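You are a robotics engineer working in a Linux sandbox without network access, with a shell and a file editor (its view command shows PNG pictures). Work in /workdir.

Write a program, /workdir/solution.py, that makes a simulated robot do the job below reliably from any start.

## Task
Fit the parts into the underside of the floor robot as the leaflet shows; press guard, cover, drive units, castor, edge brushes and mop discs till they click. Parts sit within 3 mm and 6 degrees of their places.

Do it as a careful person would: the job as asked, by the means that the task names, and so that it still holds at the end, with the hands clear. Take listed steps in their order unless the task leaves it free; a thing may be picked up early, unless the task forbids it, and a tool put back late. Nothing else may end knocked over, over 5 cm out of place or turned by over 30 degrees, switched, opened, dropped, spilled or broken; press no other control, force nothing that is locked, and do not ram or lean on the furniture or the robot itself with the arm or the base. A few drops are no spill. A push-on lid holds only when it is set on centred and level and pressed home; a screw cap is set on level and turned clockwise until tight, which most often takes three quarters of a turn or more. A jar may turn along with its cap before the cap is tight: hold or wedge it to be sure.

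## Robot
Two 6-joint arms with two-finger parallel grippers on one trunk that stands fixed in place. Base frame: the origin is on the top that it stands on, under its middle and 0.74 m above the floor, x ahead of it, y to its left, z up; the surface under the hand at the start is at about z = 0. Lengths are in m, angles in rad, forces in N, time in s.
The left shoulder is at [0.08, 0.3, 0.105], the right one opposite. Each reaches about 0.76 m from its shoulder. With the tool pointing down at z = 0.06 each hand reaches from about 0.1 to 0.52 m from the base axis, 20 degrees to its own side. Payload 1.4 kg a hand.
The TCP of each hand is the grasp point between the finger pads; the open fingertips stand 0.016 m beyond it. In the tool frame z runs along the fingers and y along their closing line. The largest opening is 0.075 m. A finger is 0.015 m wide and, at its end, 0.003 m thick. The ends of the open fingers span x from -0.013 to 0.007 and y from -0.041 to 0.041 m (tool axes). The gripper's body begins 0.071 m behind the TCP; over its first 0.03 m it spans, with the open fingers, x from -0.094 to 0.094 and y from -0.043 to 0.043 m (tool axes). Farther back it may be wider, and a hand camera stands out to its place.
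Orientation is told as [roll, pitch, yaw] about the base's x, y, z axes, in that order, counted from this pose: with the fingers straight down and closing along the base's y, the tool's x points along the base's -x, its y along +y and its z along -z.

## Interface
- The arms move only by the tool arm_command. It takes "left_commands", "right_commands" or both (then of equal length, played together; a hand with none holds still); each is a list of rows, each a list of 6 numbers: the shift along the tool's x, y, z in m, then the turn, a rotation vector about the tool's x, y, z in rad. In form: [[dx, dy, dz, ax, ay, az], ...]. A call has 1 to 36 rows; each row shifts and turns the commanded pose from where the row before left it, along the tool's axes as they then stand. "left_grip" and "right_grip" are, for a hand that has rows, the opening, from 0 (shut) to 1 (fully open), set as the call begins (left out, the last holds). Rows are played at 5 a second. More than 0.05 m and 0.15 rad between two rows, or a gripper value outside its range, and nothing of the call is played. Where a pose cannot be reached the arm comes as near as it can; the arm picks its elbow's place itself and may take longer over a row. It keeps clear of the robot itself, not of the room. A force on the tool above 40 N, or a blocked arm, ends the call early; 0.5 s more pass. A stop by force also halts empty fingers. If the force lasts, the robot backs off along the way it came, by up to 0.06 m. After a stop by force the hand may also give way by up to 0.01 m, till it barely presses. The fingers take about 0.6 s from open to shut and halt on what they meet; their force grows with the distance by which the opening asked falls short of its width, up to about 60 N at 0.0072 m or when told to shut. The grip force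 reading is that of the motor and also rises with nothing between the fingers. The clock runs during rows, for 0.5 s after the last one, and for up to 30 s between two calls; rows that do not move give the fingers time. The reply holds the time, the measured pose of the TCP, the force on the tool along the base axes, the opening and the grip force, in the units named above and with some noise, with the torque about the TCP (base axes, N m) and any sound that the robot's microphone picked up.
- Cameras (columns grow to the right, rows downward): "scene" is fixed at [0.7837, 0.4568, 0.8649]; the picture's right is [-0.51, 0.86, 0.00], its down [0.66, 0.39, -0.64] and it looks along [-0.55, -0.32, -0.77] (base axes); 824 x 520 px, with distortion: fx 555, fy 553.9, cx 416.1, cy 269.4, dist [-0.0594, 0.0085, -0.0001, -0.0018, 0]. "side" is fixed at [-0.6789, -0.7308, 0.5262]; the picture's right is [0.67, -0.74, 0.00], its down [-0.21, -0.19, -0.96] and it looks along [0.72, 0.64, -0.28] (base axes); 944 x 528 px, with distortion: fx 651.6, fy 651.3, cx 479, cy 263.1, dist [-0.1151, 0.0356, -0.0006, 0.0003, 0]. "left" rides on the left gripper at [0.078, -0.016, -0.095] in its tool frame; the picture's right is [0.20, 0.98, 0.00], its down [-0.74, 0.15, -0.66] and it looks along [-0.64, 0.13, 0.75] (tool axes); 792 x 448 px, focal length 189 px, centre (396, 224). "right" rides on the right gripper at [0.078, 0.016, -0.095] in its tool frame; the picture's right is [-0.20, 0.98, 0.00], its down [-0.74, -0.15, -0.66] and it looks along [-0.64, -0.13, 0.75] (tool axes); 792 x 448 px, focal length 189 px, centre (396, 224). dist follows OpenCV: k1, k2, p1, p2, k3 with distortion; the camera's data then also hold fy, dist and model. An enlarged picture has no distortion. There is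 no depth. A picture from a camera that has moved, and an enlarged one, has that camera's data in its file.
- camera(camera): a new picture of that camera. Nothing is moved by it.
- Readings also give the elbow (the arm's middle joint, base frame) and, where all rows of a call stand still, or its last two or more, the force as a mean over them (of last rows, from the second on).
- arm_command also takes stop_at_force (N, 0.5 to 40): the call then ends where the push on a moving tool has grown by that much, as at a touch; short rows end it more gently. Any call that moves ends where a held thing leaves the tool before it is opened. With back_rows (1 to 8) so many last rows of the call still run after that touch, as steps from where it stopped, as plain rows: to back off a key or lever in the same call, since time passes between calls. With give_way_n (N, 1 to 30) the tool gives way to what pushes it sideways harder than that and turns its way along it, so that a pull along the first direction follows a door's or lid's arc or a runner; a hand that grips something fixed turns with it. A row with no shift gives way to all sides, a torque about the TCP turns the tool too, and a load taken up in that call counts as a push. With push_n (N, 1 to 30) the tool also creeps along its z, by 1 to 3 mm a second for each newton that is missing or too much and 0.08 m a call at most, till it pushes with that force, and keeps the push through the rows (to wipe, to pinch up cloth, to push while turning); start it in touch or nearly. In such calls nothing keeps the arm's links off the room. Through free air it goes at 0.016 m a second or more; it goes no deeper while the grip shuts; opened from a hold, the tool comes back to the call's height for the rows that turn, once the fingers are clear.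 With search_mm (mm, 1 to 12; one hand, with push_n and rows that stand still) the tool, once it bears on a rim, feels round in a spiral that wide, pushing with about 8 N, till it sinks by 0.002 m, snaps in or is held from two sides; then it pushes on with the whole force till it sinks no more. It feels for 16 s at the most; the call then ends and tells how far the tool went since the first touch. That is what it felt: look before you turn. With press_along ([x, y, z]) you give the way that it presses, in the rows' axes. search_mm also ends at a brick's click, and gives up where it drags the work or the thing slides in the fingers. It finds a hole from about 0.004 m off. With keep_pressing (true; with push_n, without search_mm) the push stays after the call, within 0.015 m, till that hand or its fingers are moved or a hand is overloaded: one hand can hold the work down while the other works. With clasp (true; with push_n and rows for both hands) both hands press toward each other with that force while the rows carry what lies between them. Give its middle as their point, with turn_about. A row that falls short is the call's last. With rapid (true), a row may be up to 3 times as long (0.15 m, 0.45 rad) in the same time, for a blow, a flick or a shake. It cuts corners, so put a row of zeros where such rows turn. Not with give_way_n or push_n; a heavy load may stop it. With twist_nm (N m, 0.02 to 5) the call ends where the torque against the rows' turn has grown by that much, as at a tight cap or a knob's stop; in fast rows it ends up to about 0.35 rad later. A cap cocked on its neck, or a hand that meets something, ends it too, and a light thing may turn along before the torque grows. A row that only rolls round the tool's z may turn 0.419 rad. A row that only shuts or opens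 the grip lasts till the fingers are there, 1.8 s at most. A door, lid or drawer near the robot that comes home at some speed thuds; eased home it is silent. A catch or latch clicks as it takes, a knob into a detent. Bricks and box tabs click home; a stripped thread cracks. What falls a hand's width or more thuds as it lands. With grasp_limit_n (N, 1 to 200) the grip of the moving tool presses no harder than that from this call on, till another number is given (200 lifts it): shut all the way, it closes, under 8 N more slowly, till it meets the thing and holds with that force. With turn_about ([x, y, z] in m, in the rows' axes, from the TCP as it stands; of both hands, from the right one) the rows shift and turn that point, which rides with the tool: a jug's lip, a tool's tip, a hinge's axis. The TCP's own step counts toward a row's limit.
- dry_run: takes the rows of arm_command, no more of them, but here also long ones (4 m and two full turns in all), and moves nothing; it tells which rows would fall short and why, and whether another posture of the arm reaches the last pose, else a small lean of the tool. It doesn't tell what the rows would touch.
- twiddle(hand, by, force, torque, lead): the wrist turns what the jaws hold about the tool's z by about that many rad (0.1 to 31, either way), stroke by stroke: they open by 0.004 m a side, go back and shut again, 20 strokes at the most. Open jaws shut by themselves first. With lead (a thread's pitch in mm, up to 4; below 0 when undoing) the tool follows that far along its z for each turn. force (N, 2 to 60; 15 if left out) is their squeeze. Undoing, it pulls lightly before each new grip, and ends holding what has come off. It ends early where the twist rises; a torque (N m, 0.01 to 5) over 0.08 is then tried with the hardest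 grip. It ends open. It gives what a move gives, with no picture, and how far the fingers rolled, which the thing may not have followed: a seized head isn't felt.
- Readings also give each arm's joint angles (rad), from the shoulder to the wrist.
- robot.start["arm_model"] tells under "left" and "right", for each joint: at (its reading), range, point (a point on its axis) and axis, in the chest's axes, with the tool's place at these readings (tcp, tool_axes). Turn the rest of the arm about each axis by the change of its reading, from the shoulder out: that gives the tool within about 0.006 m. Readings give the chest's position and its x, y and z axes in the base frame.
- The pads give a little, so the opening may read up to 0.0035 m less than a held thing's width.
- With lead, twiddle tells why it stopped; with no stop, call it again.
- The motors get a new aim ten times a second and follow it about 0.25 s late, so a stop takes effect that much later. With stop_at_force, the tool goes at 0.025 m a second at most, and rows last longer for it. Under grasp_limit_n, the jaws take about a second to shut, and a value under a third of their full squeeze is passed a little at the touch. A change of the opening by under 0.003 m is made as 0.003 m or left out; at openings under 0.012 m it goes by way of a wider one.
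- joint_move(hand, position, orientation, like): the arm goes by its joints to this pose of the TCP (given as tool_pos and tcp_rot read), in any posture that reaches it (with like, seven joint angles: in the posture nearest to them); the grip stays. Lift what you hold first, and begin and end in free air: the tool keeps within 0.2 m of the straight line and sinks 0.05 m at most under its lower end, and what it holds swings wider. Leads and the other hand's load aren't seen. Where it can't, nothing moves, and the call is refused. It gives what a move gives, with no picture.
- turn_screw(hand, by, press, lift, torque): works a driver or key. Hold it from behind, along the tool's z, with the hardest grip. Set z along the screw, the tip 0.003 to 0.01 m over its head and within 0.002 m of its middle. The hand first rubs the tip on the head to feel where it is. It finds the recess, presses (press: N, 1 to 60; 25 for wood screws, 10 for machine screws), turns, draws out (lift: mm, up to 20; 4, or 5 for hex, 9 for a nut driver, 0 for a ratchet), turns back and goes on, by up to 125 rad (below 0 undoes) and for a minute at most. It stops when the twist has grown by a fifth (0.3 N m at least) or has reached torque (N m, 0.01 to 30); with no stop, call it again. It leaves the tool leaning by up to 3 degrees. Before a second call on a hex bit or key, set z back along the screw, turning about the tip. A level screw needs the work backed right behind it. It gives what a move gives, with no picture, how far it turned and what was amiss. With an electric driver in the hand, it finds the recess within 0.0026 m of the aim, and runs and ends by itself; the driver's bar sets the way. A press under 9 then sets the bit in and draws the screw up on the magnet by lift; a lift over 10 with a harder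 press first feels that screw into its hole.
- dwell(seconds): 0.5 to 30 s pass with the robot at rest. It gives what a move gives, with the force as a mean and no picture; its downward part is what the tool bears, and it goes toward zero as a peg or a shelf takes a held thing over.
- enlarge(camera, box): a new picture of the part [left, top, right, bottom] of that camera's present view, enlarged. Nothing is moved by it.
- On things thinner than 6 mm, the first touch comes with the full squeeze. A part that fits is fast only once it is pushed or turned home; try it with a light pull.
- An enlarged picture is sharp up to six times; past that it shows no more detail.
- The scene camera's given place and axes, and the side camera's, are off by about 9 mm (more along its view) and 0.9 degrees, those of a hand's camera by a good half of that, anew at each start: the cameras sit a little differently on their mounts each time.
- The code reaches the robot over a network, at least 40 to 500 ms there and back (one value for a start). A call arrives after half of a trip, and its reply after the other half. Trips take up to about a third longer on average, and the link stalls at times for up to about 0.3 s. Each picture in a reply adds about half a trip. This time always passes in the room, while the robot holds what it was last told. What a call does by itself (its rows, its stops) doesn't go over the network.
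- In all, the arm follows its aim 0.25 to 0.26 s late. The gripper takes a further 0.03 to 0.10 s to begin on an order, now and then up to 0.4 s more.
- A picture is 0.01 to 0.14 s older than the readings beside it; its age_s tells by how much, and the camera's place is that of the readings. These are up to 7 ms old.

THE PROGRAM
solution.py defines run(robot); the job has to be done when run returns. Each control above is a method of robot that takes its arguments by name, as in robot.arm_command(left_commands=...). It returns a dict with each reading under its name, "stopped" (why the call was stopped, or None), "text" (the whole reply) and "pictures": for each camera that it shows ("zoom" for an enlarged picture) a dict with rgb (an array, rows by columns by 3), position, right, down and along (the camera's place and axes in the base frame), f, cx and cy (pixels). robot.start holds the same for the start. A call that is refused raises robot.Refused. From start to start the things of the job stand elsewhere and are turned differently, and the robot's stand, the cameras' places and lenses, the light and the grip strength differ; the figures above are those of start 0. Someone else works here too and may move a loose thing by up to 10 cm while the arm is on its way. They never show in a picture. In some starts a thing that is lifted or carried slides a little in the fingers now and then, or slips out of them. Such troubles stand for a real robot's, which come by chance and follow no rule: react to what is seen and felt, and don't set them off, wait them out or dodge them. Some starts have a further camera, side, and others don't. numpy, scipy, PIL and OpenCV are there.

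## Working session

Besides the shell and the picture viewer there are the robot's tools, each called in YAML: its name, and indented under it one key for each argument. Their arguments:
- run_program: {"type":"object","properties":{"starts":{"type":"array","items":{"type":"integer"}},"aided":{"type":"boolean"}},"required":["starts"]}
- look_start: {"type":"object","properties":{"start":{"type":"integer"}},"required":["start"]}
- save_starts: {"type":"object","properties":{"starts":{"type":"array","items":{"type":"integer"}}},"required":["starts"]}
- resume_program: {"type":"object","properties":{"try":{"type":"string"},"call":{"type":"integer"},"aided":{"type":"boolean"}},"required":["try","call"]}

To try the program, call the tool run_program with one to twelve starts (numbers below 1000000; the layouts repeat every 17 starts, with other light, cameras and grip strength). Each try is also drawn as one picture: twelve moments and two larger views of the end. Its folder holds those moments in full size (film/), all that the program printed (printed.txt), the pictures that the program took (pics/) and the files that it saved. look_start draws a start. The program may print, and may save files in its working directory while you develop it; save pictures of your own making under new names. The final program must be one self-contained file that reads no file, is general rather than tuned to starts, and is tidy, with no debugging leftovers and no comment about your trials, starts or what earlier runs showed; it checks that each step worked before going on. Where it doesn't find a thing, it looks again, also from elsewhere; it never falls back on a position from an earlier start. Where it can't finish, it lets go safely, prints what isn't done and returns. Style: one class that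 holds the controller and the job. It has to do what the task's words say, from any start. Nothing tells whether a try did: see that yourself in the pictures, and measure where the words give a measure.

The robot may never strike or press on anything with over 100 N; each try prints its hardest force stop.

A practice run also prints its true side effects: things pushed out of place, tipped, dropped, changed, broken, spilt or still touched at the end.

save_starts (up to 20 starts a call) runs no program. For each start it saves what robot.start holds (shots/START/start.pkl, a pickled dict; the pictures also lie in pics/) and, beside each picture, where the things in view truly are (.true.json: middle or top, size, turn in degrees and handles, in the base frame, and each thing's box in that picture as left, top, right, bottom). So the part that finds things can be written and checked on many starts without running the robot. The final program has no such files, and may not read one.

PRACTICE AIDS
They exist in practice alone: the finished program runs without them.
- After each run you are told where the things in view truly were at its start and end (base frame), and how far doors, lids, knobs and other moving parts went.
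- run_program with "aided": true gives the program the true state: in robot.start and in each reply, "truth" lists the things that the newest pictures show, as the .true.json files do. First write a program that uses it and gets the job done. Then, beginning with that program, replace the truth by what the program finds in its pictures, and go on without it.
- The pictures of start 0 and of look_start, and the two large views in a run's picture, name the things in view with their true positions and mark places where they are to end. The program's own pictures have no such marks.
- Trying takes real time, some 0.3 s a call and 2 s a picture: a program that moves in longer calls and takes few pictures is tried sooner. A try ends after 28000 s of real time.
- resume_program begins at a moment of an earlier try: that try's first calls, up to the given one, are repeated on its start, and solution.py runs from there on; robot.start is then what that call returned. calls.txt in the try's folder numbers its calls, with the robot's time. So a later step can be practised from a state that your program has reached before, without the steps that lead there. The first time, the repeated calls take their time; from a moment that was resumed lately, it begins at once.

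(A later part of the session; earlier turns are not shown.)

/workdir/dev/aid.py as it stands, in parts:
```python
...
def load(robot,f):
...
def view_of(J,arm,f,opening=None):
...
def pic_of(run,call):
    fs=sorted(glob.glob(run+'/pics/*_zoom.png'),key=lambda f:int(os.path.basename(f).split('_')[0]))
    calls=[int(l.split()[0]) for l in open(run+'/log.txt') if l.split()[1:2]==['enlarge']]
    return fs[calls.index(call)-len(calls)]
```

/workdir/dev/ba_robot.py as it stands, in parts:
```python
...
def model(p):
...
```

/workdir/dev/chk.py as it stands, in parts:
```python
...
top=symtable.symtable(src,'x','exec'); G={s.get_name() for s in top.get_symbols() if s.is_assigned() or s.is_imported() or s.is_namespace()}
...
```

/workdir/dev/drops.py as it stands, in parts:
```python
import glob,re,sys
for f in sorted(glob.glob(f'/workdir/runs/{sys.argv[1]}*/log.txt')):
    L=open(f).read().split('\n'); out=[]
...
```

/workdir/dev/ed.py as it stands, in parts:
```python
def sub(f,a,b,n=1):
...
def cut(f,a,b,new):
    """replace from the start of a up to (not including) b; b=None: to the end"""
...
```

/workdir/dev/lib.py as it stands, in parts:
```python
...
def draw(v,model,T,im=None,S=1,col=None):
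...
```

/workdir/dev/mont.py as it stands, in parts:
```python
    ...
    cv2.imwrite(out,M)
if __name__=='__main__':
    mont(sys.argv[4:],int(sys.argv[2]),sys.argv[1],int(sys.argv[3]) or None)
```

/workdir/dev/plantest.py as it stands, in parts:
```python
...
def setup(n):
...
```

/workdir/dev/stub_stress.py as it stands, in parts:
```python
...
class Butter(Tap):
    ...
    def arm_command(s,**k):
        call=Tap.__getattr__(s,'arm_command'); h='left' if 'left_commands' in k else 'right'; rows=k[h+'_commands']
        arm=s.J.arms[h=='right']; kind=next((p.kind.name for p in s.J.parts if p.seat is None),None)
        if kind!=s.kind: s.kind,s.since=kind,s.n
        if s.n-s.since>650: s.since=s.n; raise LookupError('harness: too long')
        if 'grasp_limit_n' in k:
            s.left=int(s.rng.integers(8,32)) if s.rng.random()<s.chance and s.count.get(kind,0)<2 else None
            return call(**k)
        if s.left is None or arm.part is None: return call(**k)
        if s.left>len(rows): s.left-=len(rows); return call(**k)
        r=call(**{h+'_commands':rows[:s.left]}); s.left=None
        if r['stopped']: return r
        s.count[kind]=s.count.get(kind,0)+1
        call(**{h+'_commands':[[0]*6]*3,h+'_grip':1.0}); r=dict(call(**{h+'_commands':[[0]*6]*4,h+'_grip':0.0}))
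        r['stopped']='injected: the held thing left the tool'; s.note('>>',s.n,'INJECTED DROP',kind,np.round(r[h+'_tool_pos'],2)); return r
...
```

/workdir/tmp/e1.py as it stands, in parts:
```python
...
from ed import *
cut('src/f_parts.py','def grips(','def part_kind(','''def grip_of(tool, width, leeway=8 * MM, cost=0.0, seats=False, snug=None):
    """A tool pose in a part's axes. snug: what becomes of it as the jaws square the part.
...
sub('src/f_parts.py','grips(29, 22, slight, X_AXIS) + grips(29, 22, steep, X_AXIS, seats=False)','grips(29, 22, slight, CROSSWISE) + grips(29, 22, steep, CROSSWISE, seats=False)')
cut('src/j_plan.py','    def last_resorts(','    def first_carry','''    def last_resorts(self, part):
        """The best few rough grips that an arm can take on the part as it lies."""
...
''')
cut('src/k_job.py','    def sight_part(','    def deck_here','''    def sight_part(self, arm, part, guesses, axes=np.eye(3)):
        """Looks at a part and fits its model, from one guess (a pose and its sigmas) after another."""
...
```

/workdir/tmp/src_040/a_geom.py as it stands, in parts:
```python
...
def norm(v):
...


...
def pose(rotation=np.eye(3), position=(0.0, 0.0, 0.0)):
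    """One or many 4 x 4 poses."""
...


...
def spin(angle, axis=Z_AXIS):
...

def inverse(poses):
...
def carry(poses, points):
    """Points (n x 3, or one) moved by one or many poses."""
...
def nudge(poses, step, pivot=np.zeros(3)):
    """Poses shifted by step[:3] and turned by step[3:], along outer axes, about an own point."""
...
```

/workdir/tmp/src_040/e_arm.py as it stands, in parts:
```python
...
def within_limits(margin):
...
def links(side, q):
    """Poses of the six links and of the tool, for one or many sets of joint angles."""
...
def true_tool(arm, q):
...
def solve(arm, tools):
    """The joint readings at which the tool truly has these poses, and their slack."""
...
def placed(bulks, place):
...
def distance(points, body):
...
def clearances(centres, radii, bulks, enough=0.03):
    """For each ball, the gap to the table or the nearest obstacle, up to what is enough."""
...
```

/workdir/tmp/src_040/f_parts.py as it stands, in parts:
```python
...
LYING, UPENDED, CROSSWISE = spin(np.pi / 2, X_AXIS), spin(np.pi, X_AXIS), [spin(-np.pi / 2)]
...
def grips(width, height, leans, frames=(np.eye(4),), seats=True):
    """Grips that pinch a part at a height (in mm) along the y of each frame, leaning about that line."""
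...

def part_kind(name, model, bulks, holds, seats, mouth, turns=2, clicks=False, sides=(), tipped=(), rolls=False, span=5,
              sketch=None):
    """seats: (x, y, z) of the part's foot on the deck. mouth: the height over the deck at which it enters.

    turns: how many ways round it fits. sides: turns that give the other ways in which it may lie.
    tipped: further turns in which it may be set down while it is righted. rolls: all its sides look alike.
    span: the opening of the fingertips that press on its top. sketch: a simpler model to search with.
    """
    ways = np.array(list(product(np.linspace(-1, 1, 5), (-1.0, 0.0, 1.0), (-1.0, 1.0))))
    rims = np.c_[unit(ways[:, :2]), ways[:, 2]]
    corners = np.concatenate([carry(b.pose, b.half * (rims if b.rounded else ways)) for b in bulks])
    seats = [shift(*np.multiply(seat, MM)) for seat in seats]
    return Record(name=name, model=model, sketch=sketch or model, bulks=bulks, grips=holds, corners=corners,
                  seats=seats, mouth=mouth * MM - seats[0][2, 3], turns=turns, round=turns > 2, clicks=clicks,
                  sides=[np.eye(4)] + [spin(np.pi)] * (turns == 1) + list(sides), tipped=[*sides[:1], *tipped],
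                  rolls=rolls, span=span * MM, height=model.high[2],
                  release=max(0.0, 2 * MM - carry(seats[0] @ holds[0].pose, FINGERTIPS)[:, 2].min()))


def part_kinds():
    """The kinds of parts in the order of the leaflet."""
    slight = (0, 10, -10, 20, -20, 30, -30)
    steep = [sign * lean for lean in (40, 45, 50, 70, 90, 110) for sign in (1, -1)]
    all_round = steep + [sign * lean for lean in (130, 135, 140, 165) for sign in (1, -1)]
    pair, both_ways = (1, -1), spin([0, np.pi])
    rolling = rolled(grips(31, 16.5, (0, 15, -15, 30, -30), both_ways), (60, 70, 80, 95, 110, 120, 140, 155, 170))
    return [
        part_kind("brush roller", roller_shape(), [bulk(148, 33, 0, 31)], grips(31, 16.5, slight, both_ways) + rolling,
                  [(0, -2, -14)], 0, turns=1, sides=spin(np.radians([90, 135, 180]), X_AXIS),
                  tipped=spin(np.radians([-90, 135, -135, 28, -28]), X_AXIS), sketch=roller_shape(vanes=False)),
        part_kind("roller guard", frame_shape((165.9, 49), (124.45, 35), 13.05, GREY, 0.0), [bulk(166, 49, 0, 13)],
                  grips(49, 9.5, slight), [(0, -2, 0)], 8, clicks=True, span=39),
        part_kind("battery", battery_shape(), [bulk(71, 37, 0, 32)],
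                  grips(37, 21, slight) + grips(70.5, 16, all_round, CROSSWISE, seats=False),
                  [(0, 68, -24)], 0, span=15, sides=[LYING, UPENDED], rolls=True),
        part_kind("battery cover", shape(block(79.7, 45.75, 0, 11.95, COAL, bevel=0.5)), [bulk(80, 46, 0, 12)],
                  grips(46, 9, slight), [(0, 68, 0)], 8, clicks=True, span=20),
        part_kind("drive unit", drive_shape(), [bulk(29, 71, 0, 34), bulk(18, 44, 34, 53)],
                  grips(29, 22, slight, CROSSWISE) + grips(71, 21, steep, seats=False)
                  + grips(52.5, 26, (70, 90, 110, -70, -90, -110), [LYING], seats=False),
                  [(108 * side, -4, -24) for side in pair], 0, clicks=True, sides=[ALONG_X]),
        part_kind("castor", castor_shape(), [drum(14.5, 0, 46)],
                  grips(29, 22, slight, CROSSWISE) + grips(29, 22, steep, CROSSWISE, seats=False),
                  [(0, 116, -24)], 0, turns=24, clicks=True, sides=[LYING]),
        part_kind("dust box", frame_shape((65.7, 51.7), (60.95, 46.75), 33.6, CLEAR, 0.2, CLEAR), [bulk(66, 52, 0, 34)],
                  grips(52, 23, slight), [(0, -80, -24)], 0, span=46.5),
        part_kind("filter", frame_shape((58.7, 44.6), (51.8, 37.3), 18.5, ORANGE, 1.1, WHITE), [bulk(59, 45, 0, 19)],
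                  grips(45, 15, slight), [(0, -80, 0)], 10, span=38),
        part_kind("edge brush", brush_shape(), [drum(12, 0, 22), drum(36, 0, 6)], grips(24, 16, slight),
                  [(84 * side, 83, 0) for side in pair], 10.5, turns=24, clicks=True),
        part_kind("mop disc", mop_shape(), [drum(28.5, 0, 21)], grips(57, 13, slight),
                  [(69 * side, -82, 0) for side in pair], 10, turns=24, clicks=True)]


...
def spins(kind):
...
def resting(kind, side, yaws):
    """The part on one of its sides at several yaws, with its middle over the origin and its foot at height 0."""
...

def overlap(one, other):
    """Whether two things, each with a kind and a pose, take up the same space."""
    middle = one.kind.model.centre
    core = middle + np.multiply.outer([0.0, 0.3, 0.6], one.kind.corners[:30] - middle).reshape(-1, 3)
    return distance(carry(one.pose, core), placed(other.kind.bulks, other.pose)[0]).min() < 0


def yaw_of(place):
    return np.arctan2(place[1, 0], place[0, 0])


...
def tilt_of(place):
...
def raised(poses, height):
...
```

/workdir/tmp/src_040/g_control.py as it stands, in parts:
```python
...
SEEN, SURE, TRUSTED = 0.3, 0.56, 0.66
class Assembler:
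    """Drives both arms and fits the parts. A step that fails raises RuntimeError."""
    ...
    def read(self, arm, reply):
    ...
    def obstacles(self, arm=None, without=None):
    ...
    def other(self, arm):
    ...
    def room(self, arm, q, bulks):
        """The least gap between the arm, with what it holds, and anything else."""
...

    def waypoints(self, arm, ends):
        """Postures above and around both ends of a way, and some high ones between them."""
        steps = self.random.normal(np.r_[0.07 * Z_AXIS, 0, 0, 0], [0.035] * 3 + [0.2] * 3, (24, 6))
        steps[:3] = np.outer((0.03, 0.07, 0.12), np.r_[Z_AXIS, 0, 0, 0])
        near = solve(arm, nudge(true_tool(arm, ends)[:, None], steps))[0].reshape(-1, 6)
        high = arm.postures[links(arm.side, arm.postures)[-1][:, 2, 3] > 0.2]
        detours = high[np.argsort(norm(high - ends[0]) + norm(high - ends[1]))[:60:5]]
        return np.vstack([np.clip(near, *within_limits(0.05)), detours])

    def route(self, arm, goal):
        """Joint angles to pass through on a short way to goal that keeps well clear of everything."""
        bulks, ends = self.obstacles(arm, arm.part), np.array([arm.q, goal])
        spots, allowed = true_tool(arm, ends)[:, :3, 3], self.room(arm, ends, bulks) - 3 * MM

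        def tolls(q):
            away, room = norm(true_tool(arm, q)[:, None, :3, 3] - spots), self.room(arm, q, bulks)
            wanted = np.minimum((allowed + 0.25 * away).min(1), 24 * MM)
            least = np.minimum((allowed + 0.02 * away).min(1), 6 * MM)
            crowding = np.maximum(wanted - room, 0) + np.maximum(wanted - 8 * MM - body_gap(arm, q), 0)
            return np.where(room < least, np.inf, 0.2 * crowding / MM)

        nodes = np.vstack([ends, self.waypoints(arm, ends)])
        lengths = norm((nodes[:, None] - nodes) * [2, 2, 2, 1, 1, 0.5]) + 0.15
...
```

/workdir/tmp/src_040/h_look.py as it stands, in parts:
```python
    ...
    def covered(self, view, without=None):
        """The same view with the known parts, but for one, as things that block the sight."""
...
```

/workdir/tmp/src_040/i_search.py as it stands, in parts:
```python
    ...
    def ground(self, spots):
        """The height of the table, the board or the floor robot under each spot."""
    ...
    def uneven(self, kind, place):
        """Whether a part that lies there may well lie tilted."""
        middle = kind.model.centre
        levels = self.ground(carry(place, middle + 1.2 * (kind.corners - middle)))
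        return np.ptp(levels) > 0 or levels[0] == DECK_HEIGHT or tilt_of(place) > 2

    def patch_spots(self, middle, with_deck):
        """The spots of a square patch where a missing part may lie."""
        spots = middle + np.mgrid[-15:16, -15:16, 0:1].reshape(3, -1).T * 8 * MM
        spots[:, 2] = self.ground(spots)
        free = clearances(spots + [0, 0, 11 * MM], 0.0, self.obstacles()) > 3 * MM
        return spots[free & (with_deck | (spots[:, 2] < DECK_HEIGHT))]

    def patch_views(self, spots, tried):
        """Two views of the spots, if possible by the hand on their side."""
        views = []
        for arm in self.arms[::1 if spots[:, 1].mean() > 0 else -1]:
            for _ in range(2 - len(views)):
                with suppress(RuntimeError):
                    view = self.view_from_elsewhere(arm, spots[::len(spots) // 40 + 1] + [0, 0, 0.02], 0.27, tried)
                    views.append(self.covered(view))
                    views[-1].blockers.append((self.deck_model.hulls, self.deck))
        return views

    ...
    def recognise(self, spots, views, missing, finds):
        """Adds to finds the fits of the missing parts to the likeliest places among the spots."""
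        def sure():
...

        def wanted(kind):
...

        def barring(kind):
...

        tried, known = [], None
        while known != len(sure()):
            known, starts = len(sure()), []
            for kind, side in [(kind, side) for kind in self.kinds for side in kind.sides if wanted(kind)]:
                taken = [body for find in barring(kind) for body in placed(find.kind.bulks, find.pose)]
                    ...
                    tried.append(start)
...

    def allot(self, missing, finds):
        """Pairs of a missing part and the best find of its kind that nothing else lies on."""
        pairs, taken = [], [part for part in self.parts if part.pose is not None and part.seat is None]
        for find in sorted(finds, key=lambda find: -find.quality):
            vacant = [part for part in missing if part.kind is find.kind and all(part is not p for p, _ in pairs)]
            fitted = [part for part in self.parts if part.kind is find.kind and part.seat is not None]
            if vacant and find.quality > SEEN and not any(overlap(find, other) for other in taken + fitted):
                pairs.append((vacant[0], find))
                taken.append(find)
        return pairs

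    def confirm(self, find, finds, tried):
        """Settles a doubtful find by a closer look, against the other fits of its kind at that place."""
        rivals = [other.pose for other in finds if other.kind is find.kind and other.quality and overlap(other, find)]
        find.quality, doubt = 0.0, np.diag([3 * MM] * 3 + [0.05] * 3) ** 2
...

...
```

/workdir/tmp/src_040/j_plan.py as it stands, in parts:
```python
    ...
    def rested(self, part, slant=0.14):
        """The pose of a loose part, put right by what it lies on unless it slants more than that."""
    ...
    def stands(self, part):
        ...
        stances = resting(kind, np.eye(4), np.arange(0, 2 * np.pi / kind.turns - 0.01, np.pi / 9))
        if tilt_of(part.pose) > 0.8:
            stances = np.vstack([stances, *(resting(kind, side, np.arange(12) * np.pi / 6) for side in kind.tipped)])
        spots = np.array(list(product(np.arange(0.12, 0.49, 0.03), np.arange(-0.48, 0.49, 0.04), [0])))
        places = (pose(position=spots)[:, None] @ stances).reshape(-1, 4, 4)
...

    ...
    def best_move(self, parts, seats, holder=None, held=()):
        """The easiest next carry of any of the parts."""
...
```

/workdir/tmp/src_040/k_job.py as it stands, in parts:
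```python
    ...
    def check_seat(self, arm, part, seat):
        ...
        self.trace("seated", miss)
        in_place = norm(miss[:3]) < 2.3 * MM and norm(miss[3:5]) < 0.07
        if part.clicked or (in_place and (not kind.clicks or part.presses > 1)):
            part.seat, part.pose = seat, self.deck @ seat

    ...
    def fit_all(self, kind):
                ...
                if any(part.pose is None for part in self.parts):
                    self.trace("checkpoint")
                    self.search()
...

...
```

```bash
cd /workdir/dev; cat > e.py <<'EOF'
from ed import *
F='src/f_parts.py'
cut(F,"def part_kind(","    ways = np.array",'''def part_kind(name, model, bulks, holds, seats, mouth, turns=2, clicks=False, sides=(), falls=(), tipped=(),
              rolls=False, span=5, sketch=None):
    """seats: (x, y, z) of the part's foot on the deck. mouth: the height over the deck at which it enters.

    turns: how many ways round it fits. sides: turns that give the other ways in which it may lie.
    falls: those in which only a fall leaves it. tipped: more in which it may be set down while it is righted.
    rolls: all its sides look alike. span: the opening of the fingertips that press on its top.
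    sketch: a simpler model to search with.
    """
''')
sub(F,'''list(sides), tipped=[*sides[:1], *tipped],
                  rolls=rolls, span''','''list(sides), falls=list(falls),
                  tipped=[*sides, *falls, *tipped], rolls=rolls, span''')
sub(F,"(-90, 135" if False else "[-90, 135, -135, 28, -28]","[-90, -135, 28, -28]")
sub(F,'''                  grips(37, 21, slight) + grips(70.5, 16, all_round, CROSSWISE, seats=False),
                  [(0, 68, -24)], 0, span=15, sides=[LYING, UPENDED], rolls=True),''','''                  grips(37, 21, slight) + grips(37, 16, all_round, seats=False)
                  + grips(70.5, 16, all_round, CROSSWISE, seats=False),
                  [(0, 68, -24)], 0, span=15, sides=[LYING, UPENDED], falls=[ALONG_X], rolls=True),''')
sub(F,'''                  grips(29, 22, slight, CROSSWISE) + grips(71, 21, steep, seats=False)
''','''                  grips(29, 22, slight, CROSSWISE) + grips(29, 20, all_round, CROSSWISE, seats=False)
                  + grips(71, 21, steep, seats=False)
''')
sub(F,"0, clicks=True, sides=[ALONG_X]),","0, clicks=True, sides=[ALONG_X],\n                  falls=spin(np.radians([90, 146.5]), X_AXIS)),")
sub(F,'''                  grips(52, 23, slight), [(0, -80, -24)], 0, span=46.5),''','''                  grips(52, 23, slight) + grips(52, 19, steep, seats=False)
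                  + grips(66, 19, steep, CROSSWISE, seats=False),
                  [(0, -80, -24)], 0, span=46.5, falls=[LYING, ALONG_X]),''')
sub('src/j_plan.py','''        if tilt_of(part.pose) > 0.8:
            stances = np.vstack([stances, *(resting(kind, side, np.arange(12) * np.pi / 6) for side in kind.tipped)])
''','''        for side in kind.tipped if tilt_of(part.pose) > 0.8 else ():
            as_it_lies = ((side @ spins(kind))[:, 2, :3] @ part.pose[2, :3]).max() > 0.72
            if as_it_lies or tilt_of(side) < tilt_of(part.pose) - 0.6:
                stances = np.vstack([stances, resting(kind, side, np.arange(12) * np.pi / 6)])
''')
F='src/i_search.py'
sub(F,"for kind in self.kinds for side in kind.sides if wanted(kind)]:","for kind in filter(wanted, self.kinds) for side in sides(kind)]:")
sub(F,'''        tried, known = [], None
''','''        def sides(kind):
            return kind.sides + kind.falls * any(part.kind is kind and part.last is not None for part in missing)

        tried, known = [], None
''')
cut(F,"    def patch_spots(","    def patch_views",'''    def patch_spots(self, middle, fallen):
        """The spots of a square patch where a missing part may lie; one that has fallen may lie on other things."""
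        spots = middle + np.mgrid[-15:16, -15:16, 0:1].reshape(3, -1).T * 8 * MM
        spots[:, 2] = self.ground(spots)
        for _ in range(9 * fallen):
            spots[clearances(spots + [0, 0, 5 * MM], 0.0, self.obstacles()) < MM, 2] += 4 * MM
        free = clearances(spots + [0, 0, 11 * MM], 0.0, self.obstacles()) > 3 * MM
        return spots[free & (fallen | (spots[:, 2] < DECK_HEIGHT))]

''')
sub(F,'''        return np.ptp(levels) > 0 or levels[0] == DECK_HEIGHT or tilt_of(place) > 2
''','''        perched = carry(place, kind.model.corners)[:, 2].min() > levels[0] + 7 * MM
        return np.ptp(levels) > 0 or levels[0] == DECK_HEIGHT or perched or tilt_of(place) > 2
''')
sub('src/k_job.py','''        in_place = norm(miss[:3]) < 2.3 * MM and norm(miss[3:5]) < 0.07
        if part.clicked or (in_place and (not kind.clicks or part.presses > 1)):
''','''        if part.clicked or (not kind.clicks and norm(miss[:3]) < 2.3 * MM and norm(miss[3:5]) < 0.07):
''')
EOF
python e.py; cd ..; python dev/chk.py; cd dev; cat > t.py <<'EOF'
from aid import *
import re,subprocess,sys
def replay(run,after,n=2):
    R='/workdir/runs/'+run
    L=open(R+'/log.txt').read().split('\n')
    cp=[int(l.split()[2]) for l in L if l.startswith('checkpoint') and int(l.split()[2])>after][0]
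    J=load(None,f'{R}/c{cp}.pkl'); missing=[p for p in J.parts if p.pose is None]; pics=[]; finds=[]; k=0; out=[]
    for l in L:
        w=l.split()
        if w[1:2]==['enlarge'] and int(w[0])>cp: pics.append(('right' in l,int(w[0])))
        m=re.match(r'>> (\d+) patch \d+ \[(.*?)\] (\d)',l)
        if m and int(m.group(1))>cp:
            nv=int(m.group(3)); vs=[J.covered(view_of(J,J.arms[a],pic_of(R,c),.075)) for a,c in pics[:nv]]; pics=[]
            for v in vs: v.blockers.append((J.deck_model.hulls,J.deck))
            t0=time.time(); J.recognise(J.patch_spots(np.array(m.group(2).split(),float),True),vs,missing,finds)
            best=sorted(finds,key=lambda f:-f.quality)[:3]
            print(run,cp,f'{time.time()-t0:.0f}s',[(f.kind.name[:6],(carry(f.pose,f.kind.model.centre)*1e3).round().astype(int).tolist(),f.pose[2,:3].round(1).tolist(),round(float(f.quality),2)) for f in best])
            for i,v in enumerate(vs):
                if best: cv2.imwrite(f'/workdir/tmp/r_{run}_{i}.png',draw(v,best[0].kind.model,best[0].pose)); out.append(f'/workdir/tmp/r_{run}_{i}.png')
            k+=1
            if k>=n: break
    return J,missing,finds,out
if __name__=='__main__':
    fs=[]
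    for run,after in (('302',581),('302',332),('297',844),('306',724),('296',1094),('304',819)):
        J,M,F,o=replay('041_start'+run,after,1)
        for f in o: os.rename(f,f.replace('.png',f'_{after}.png')); fs.append(f.replace('.png',f'_{after}.png'))
        A=J.allot(M,F)
        for p,f in A: p.pose=f.pose
        pickle.dump(J.__dict__,open(f'/workdir/tmp/J_{run}_{after}.pkl','wb'))
    subprocess.run(['python','mont.py','/workdir/tmp/a.png','3','520']+fs)
EOF
python t.py
```

```text
unknown attrs set() unused {'section', 'Assembler', 'misfit'} lines 2035 long 0
041_start302 590 7s [('drive ', [289, -4, 33], [-0.3, -0.3, -0.9], 0.67), ('drive ', [283, -7, 34], [-0.2, 0.3, -0.9], 0.56), ('drive ', [284, -16, 35], [-1.0, -0.0, -0.3], 0.51)]
041_start302 342 4s [('drive ', [293, 13, 38], [0.3, -0.3, -0.9], 0.68), ('drive ', [307, -57, 60], [0.1, 0.8, -0.7], 0.48)]
041_start297 853 4s [('drive ', [373, -410, 47], [-0.0, 1.0, 0.0], 0.64), ('drive ', [369, -421, 48], [-0.0, 1.0, 0.0], 0.51)]
041_start306 733 2s [('dust b', [269, 37, 45], [-1.0, -0.0, 0.0], 0.58)]
041_start296 1102 1s [('filter', [260, -222, 87], [0.2, 0.0, 1.0], 0.74)]
041_start304 827 4s [('drive ', [509, 152, 33], [-0.4, 0.0, 0.9], 0.63), ('drive ', [501, 157, 30], [0.3, -0.6, -0.7], 0.51), ('drive ', [440, 168, 101], [-0.0, 0.5, -0.9], 0.41)]
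```

View /workdir/tmp/a.png

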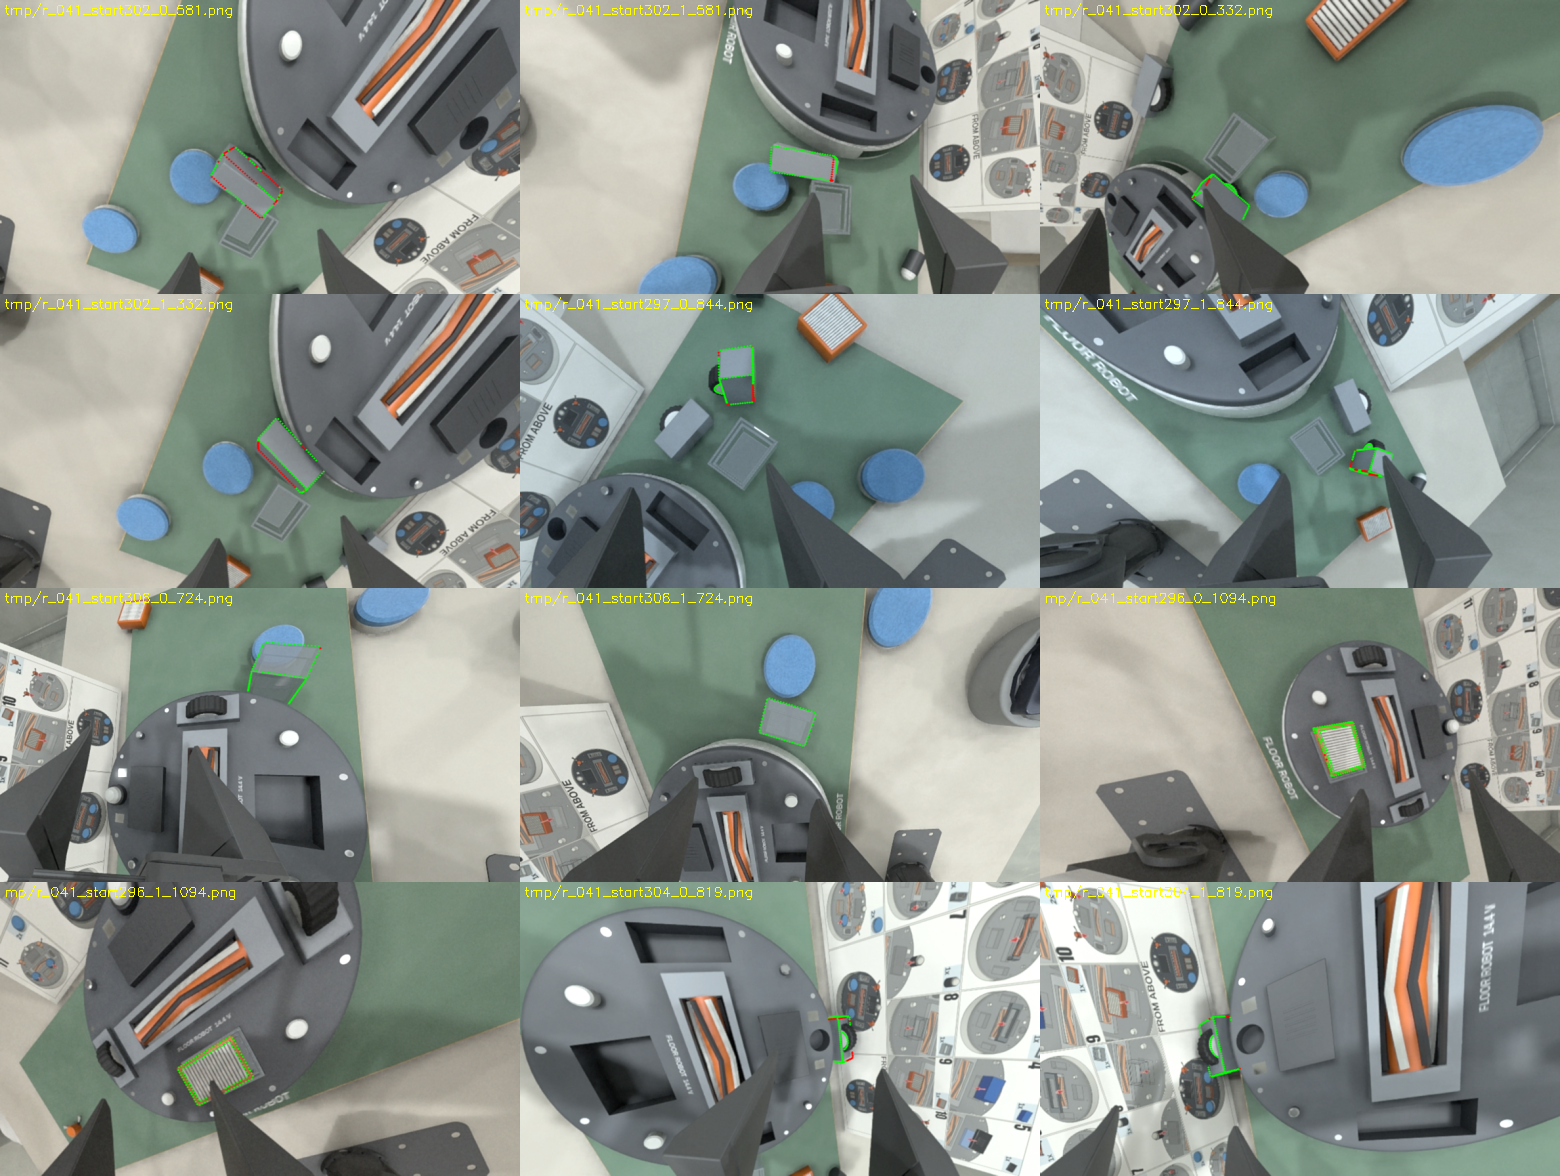

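```bash
cd /workdir/dev; cat > t2.py <<'EOF'
from aid import *
import sys
def state(run,after):
    f=f'/workdir/tmp/J_{run}_{after}.pkl'
    if os.path.exists(f):
        J=Assembler.__new__(Assembler); J.__dict__=pickle.load(open(f,'rb')); J.kinds=part_kinds()
        for p in J.parts: p.kind=[k for k in J.kinds if k.name==p.kind.name][0]
        return J
    R='/workdir/runs/041_start'+run; L=open(R+'/log.txt').read().split('\n')
    n=[int(l.split()[1]) for l in L if ' found ' in l and int(l.split()[1])>after][0]
    cs=sorted(int(os.path.basename(f)[1:-4]) for f in glob.glob(R+'/c*.pkl'))
    for c in cs:
        if c>=n:
            J=load(None,f'{R}/c{c}.pkl')
            if all(p.pose is not None for p in J.parts): return J
            for p in J.parts:
                if p.pose is None: p.pose=p.last
            return J
def simulate(J,tag,part=None):
    k=next(p.kind for p in J.parts if p.seat is None) if part is None else part.kind; loose=[p for p in J.parts if p.kind is k and p.seat is None]
    taken=[p.seat[:3,3] for p in J.parts if p.kind is k and p.seat is not None]; seats=[s for s in k.seats if all(norm(s[:3,3]-t)>MM for t in taken)]
    p=part or max(loose,key=lambda p:max(tilt_of(p.pose)-1.7,0)+abs(p.pose[2,1])+(p.pose[0,3]>.49 and abs(p.pose[1,3]-J.deck[1,3])<.1)*3); out=[]; t0=time.time()
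    for a in J.arms: a.q=a.rest
    J.mishaps=[]
    start=(carry(p.pose,k.model.centre)*1e3).round(),p.pose[2,:3].round(1)
    for _ in range(6):
        p.pose=J.rested(p); m=J.best_move([p],seats)
        if m is None: out.append('NONE'); break
        out.append(f'{m.arm.name[0]} w{m.grip.width*1e3:.0f} c{m.grip.cost:.1f} T{m.total:.1f} lean {180-np.degrees(tilt_of(m.start@m.grip.pose)):.0f}/{180-np.degrees(tilt_of(m.stand@m.way@m.grip.pose)):.0f}>'+('seat' if m.seat is not None else f'{(m.stand[:2,3]*100).round()} t{np.degrees(tilt_of(m.stand)):.0f}'))
        if m.seat is not None: break
        p.pose=m.stand@m.way
    print(tag,k.name,*start,f'{time.time()-t0:.0f}s',' | '.join(out),flush=True)
if __name__=='__main__':
  for run,after in (('302',581),('302',332),('297',844),('306',724),('296',1094),('304',819),('298',433),('300',364),('301',840)):
    simulate(state(run,after),run)
EOF
timeout 570 python t2.py
```

```text
302 drive unit [303. -36.  60.] [ 0.  -0.4 -0.9] 20s l w29 c0.0 T6.0 lean 25/40>[26. 46.] t90 | l w29 c0.0 T3.9 lean 40/50>[24. 44.] t0 | l w29 c0.0 T1.1 lean 10/10>seat
302 drive unit [293.  13.  38.] [ 0.3 -0.3 -0.9] 31s r w71 c0.4 T8.0 lean 55/20>[ 31. -38.] t90 | r w71 c0.4 T4.7 lean 40/50>[ 24. -12.] t0 | l w29 c0.0 T1.4 lean 20/20>seat
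297 drive unit [ 373. -410.   47.] [-0.  1.  0.] 2s r w29 c0.0 T4.4 lean 0/0>[ 23. -47.] t90 | r w29 c0.0 T3.6 lean 45/45>[ 24. -48.] t0 | r w29 c0.0 T1.1 lean 10/10>seat
306 dust box [269.  37.  45.] [-1. -0.  0.] 1s r w52 c0.0 T4.0 lean 45/45>[ 24. -12.] t0 | l w52 c0.0 T1.4 lean 20/20>seat
296 filter [ 260. -222.   87.] [0.2 0.  1. ] 0s r w45 c0.0 T2.2 lean 20/10>seat
304 drive unit [509. 152.  33.] [-0.4  0.   0.9] 7s NONE
298 battery [504. 218.  31.] [ 0.  -0.1 -1. ] 31s l w70 c4.8 T18.4 lean 23/30>[ 24. -12.] t180 | r w37 c0.0 T6.1 lean 45/45>[ 21. -14.] t90 | l w37 c0.0 T3.6 lean 50/40>[30. 44.] t0 | l w37 c0.0 T1.1 lean 10/10>seat
300 battery [454. 347.  28.] [-0. -0. -1.] 8s l w37 c0.0 T6.1 lean 40/50>[ 27. -14.] t90 | r w37 c0.0 T3.6 lean 45/45>[24. -8.] t0 | l w37 c0.0 T1.1 lean 10/10>seat
301 castor [ 510. -283.   15.] [ 0.  1. -0.] 24s NONE
```

```bash
cd /workdir/dev; cat > routes.py <<'EOF'
"""heights and far-side exposure of planned carries"""
from plantest import *
H=[];G=[];Ls=[];T=[];N=[];RM=[]
for n in map(int,sys.argv[1:]):
    f=f'/workdir/tmp/carries{n}.pkl'
    if not os.path.exists(f):
        J=setup(n); C=[]
        for k in J.kinds:
            for _ in range(12):
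                loose=[p for p in J.parts if p.kind is k and p.seat is None]
                if not loose: break
                taken=[p.seat[:3,3] for p in J.parts if p.kind is k and p.seat is not None]; seats=[s for s in k.seats if all(norm(s[:3,3]-t)>MM for t in taken)]
                m=J.best_move(loose,seats)
                end=raised(m.stand@m.way,.025) if m.seat is None else raised(J.deck@m.seat@m.way,k.mouth+.022)
                C.append(([p.pose for p in J.parts],J.parts.index(m.part),J.arms.index(m.arm),m.grip.pose,m.grip.width,raised(m.start,HOVER),end))
                if m.seat is None: m.part.pose=m.stand@m.way
                else: m.part.seat=m.seat@m.way; m.part.pose=J.deck@m.part.seat
        pickle.dump(C,open(f,'wb'))
    J=setup(n)
    for poses,i,a,g,w,A,B in pickle.load(open(f,'rb')):
        for p,P in zip(J.parts,poses): p.pose=P
        for b in J.arms: b.q=b.rest; b.part=None
        arm=J.arms[a]; arm.part=J.parts[i]; arm.held=inverse(g); arm.opening=w; arm.q=solve(arm,A@g)[0]; goal=solve(arm,B@g)[0]
        t0=time.time()
        try: nodes=np.vstack([arm.q,J.route(arm,goal)])
        except RuntimeError: print('no way',n,arm.part.kind.name); continue
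        T.append(time.time()-t0); N.append(len(nodes)-1)
        q=np.vstack([np.linspace(x,y,int(norm(y-x)/.03)+2) for x,y in zip(nodes,nodes[1:])])
        c=carry(true_tool(arm,q)@arm.held,arm.part.kind.model.centre); d=norm(np.diff(c,axis=0)); c=c[1:]
        loc=carry(inverse(J.deck),c); far=(np.abs(c[:,1]-J.deck[1,3])<.12)&(c[:,0]>J.deck[0,3]+.095)
        H.append((c[:,2].max(),np.average(c[:,2],weights=d+1e-9))); G.append(d[far].sum()); Ls.append(d.sum()); RM.append(J.room(arm,q,J.obstacles(arm,arm.part)).min())
print('n',len(H),'max/mean height',np.mean(H,0).round(3),'p90',np.percentile(H,90,axis=0).round(3),'far',np.round(np.mean(G),4),'len',np.round(np.mean(Ls),3),'legs',np.round(np.mean(N),2),'time',np.round([np.mean(T),np.max(T)],2),'room',np.percentile(RM,[0,10,50]).round(4))
EOF
timeout 570 python routes.py 0 1 2 3 4 5
```

```text
Traceback (most recent call last):
  File "/workdir/dev/routes.py", line 15, in <module>
    C.append(([p.pose for p in J.parts],J.parts.index(m.part),J.arms.index(m.arm),m.grip.pose,m.grip.width,raised(m.start,HOVER),end))
                                        ~~~~~~~~~~~~~^^^^^^^^
ValueError: The truth value of an array with more than one element is ambiguous. Use a.any() or a.all()
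```

```bash
cd /workdir/dev; sed -i 's/J.parts.index(m.part),J.arms.index(m.arm)/[p is m.part for p in J.parts].index(True),int(m.arm is J.arms[1])/' routes.py; (timeout 570 python routes.py 0 1 2 > ../tmp/r1.txt 2>&1 &) ; timeout 570 python routes.py 3 4 5; sleep 20; cat ../tmp/r1.txt
```

```text
n 52 max/mean height [0.19 0.14] p90 [0.25 0.17] far 0.0307 len 0.43 legs 2.12 time [0.31 2.57] room [0.01 0.01 0.02]
n 52 max/mean height [0.18 0.14] p90 [0.25 0.17] far 0.0266 len 0.416 legs 2.1 time [0.26 1.3 ] room [0.01 0.01 0.02]
```

```bash
cd /workdir/dev; cat > e.py <<'EOF'
from ed import *
F='src/g_control.py'
cut(F,"    def waypoints(","    def route(",'''    def waypoints(self, arm, ends):
        """Postures above and around both ends of a way, and some low and some high ones between them."""
        steps = self.random.normal(np.r_[0.07 * Z_AXIS, 0, 0, 0], [0.035] * 3 + [0.2] * 3, (24, 6))
        steps[:3] = np.outer((0.03, 0.07, 0.12), np.r_[Z_AXIS, 0, 0, 0])
        tools, shares = true_tool(arm, ends), self.random.dirichlet((3, 3), 16)
        low = true_tool(arm, shares @ ends)
        low[:, :2, 3] = self.random.normal(shares @ tools[:, :2, 3], 0.04)
        low[:, 2, 3] = self.random.uniform(0.11, 0.17, len(low))
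        near = solve(arm, np.vstack([*nudge(tools[:, None], steps), low]))[0]
        high = arm.postures[links(arm.side, arm.postures)[-1][:, 2, 3] > 0.2]
        detours = high[np.argsort(norm(high - ends[0]) + norm(high - ends[1]))[:60:5]]
        return np.vstack([np.clip(near, *within_limits(0.05)), detours])

    def peril(self, arm, tools):
        """What counts against holding a part high up, or over the gap between the floor robot and the leaflet."""
        if arm.part is None:
            return 0.0
        spots = carry(inverse(self.leaflet) @ tools @ arm.held, arm.part.kind.model.centre)
        near = 0.11 - np.hypot(np.maximum(np.abs(spots[:, 0]) - 0.1, 0), np.minimum(spots[:, 1], 0))
        return 14 * np.maximum(spots[:, 2] - 0.135, 0) + 14 * np.maximum(near, 0)

''')
sub(F,'''            away, room = norm(true_tool(arm, q)[:, None, :3, 3] - spots), self.room(arm, q, bulks)
''','''            tools, room = true_tool(arm, q), self.room(arm, q, bulks)
            away = norm(tools[:, None, :3, 3] - spots)
''')
sub(F,"np.inf, 0.2 * crowding / MM)","np.inf, 0.2 * crowding / MM + self.peril(arm, tools))")
F='src/f_parts.py'
cut(F,"def overlap(","def yaw_of",'''def overlap(one, other, share=0.6):
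    """Whether two things, each with a kind and a pose, take up the same space, judged by a share of the first."""
    middle = one.kind.model.centre
    core = middle + np.multiply.outer([0.0, share / 2, share], one.kind.corners[:30] - middle).reshape(-1, 3)
    return distance(carry(one.pose, core), placed(other.kind.bulks, other.pose)[0]).min() < 0


''')
cut('src/i_search.py',"    def allot(","    def confirm(",'''    def allot(self, missing, finds):
        """Pairs of a missing part and the best find of its kind that nothing else lies on."""
        pairs, known = [], [part for part in self.parts if part.pose is not None]
        for find in sorted(finds, key=lambda find: -find.quality):
            vacant = [part for part in missing if part.kind is find.kind and all(part is not p for p, _ in pairs)]
            if not vacant or find.quality <= SEEN:
                continue
            taken = [other for _, other in pairs] + [part for part in known if part.kind is find.kind]
            clashes = [overlap(find, other) for other in taken]
            if not any(clashes + [overlap(find, part, 0.25) for part in known if part.seat is None]):
                pairs.append((vacant[0], find))
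        return pairs

''')
EOF
python e.py; cd ..; python dev/chk.py; cd dev; sed -i "s/'room',np.percentile(RM,\[0,10,50\]).round(4)/'room',np.percentile(RM,[0,10,50])*1e3/; s/np.mean(H,0).round(3)/np.mean(H,0)*1e3/; s/np.percentile(H,90,axis=0).round(3)/np.percentile(H,90,axis=0)*1e3/" routes.py; timeout 570 python routes.py 0 1 2 3 4 5
```

```text
unknown attrs set() unused {'section', 'Assembler', 'misfit'} lines 2050 long 0
n 104 max/mean height [136.94 116.41] p90 [154.63 135.51] far 0.0039 len 0.359 legs 2.42 time [0.62 6.14] room [ 7.09 13.16 20.5 ]
```

```bash
cd /workdir; sed -i "s/s.rng.random()<s.chance and/s.rng.random()<s.chance*(0.45 if kind in ('roller guard','battery cover','filter','edge brush','mop disc') else 1) and/; s/s.n-s.since>650/s.n-s.since>(900 if kind=='drive unit' else 450)/" dev/stub_stress.py; cp dev/stub_stress.py solution.py; cd dev; (timeout 570 python plantest.py 0 3 5 7 > ../tmp/r1.txt 2>&1 &); timeout 570 python plantest.py 8 12 14 16 | cut -c1-170; cat ../tmp/r1.txt | cut -c1-170
```

```text
8 2 1 1 1 6 3 1 1 2 2 62 s [0.15 0.18 0.21]
  rough 12 battery cover right w 46 [  0.    0.    1.    2.8 -20.4  12.7] 3.8 tooltilt 21 to [120. -80.   0.   0.   0.  60.]
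12 2 1 1 2 4 3 1 1 2 2 46 s [0.19 0.23 0.27]
14 1 1 1 1 3 2 1 1 2 2 7 s [0.13 0.17 0.19]
  rough 16 brush roller left w 33 [  0.2   0.2   1.   61.6  -0.  169.1] 2.0 tooltilt 31 to [450.  -0.  12.   0.   0. 100.]
  rough 16 drive unit right w 52 [  -1.     0.     4.2  105.    28.1 -114.6] 2.1 tooltilt 30 to [ 236.2 -480.    26.4 -127.3    0.   127.3]
16 2 1 1 1 6 3 1 1 2 2 49 s [0.19 0.23 0.27]
0 1 1 1 1 4 2 1 1 2 2 23 s [0.13 0.17 0.19]
3 2 1 1 1 3 3 1 1 2 2 13 s [0.13 0.17 0.19]
5 1 1 1 1 4 3 1 1 2 2 22 s [0.23 0.27 0.29]
  rough 7 filter right w 59 [  0.2   0.3   0.9 -15.7 -15.7 -89. ] 2.0 tooltilt 9 to [ 120. -120.    0.    0.    0.  120.]
7 2 1 1 1 5 3 1 2 2 2 37 s [0.23 0.27 0.29]
```

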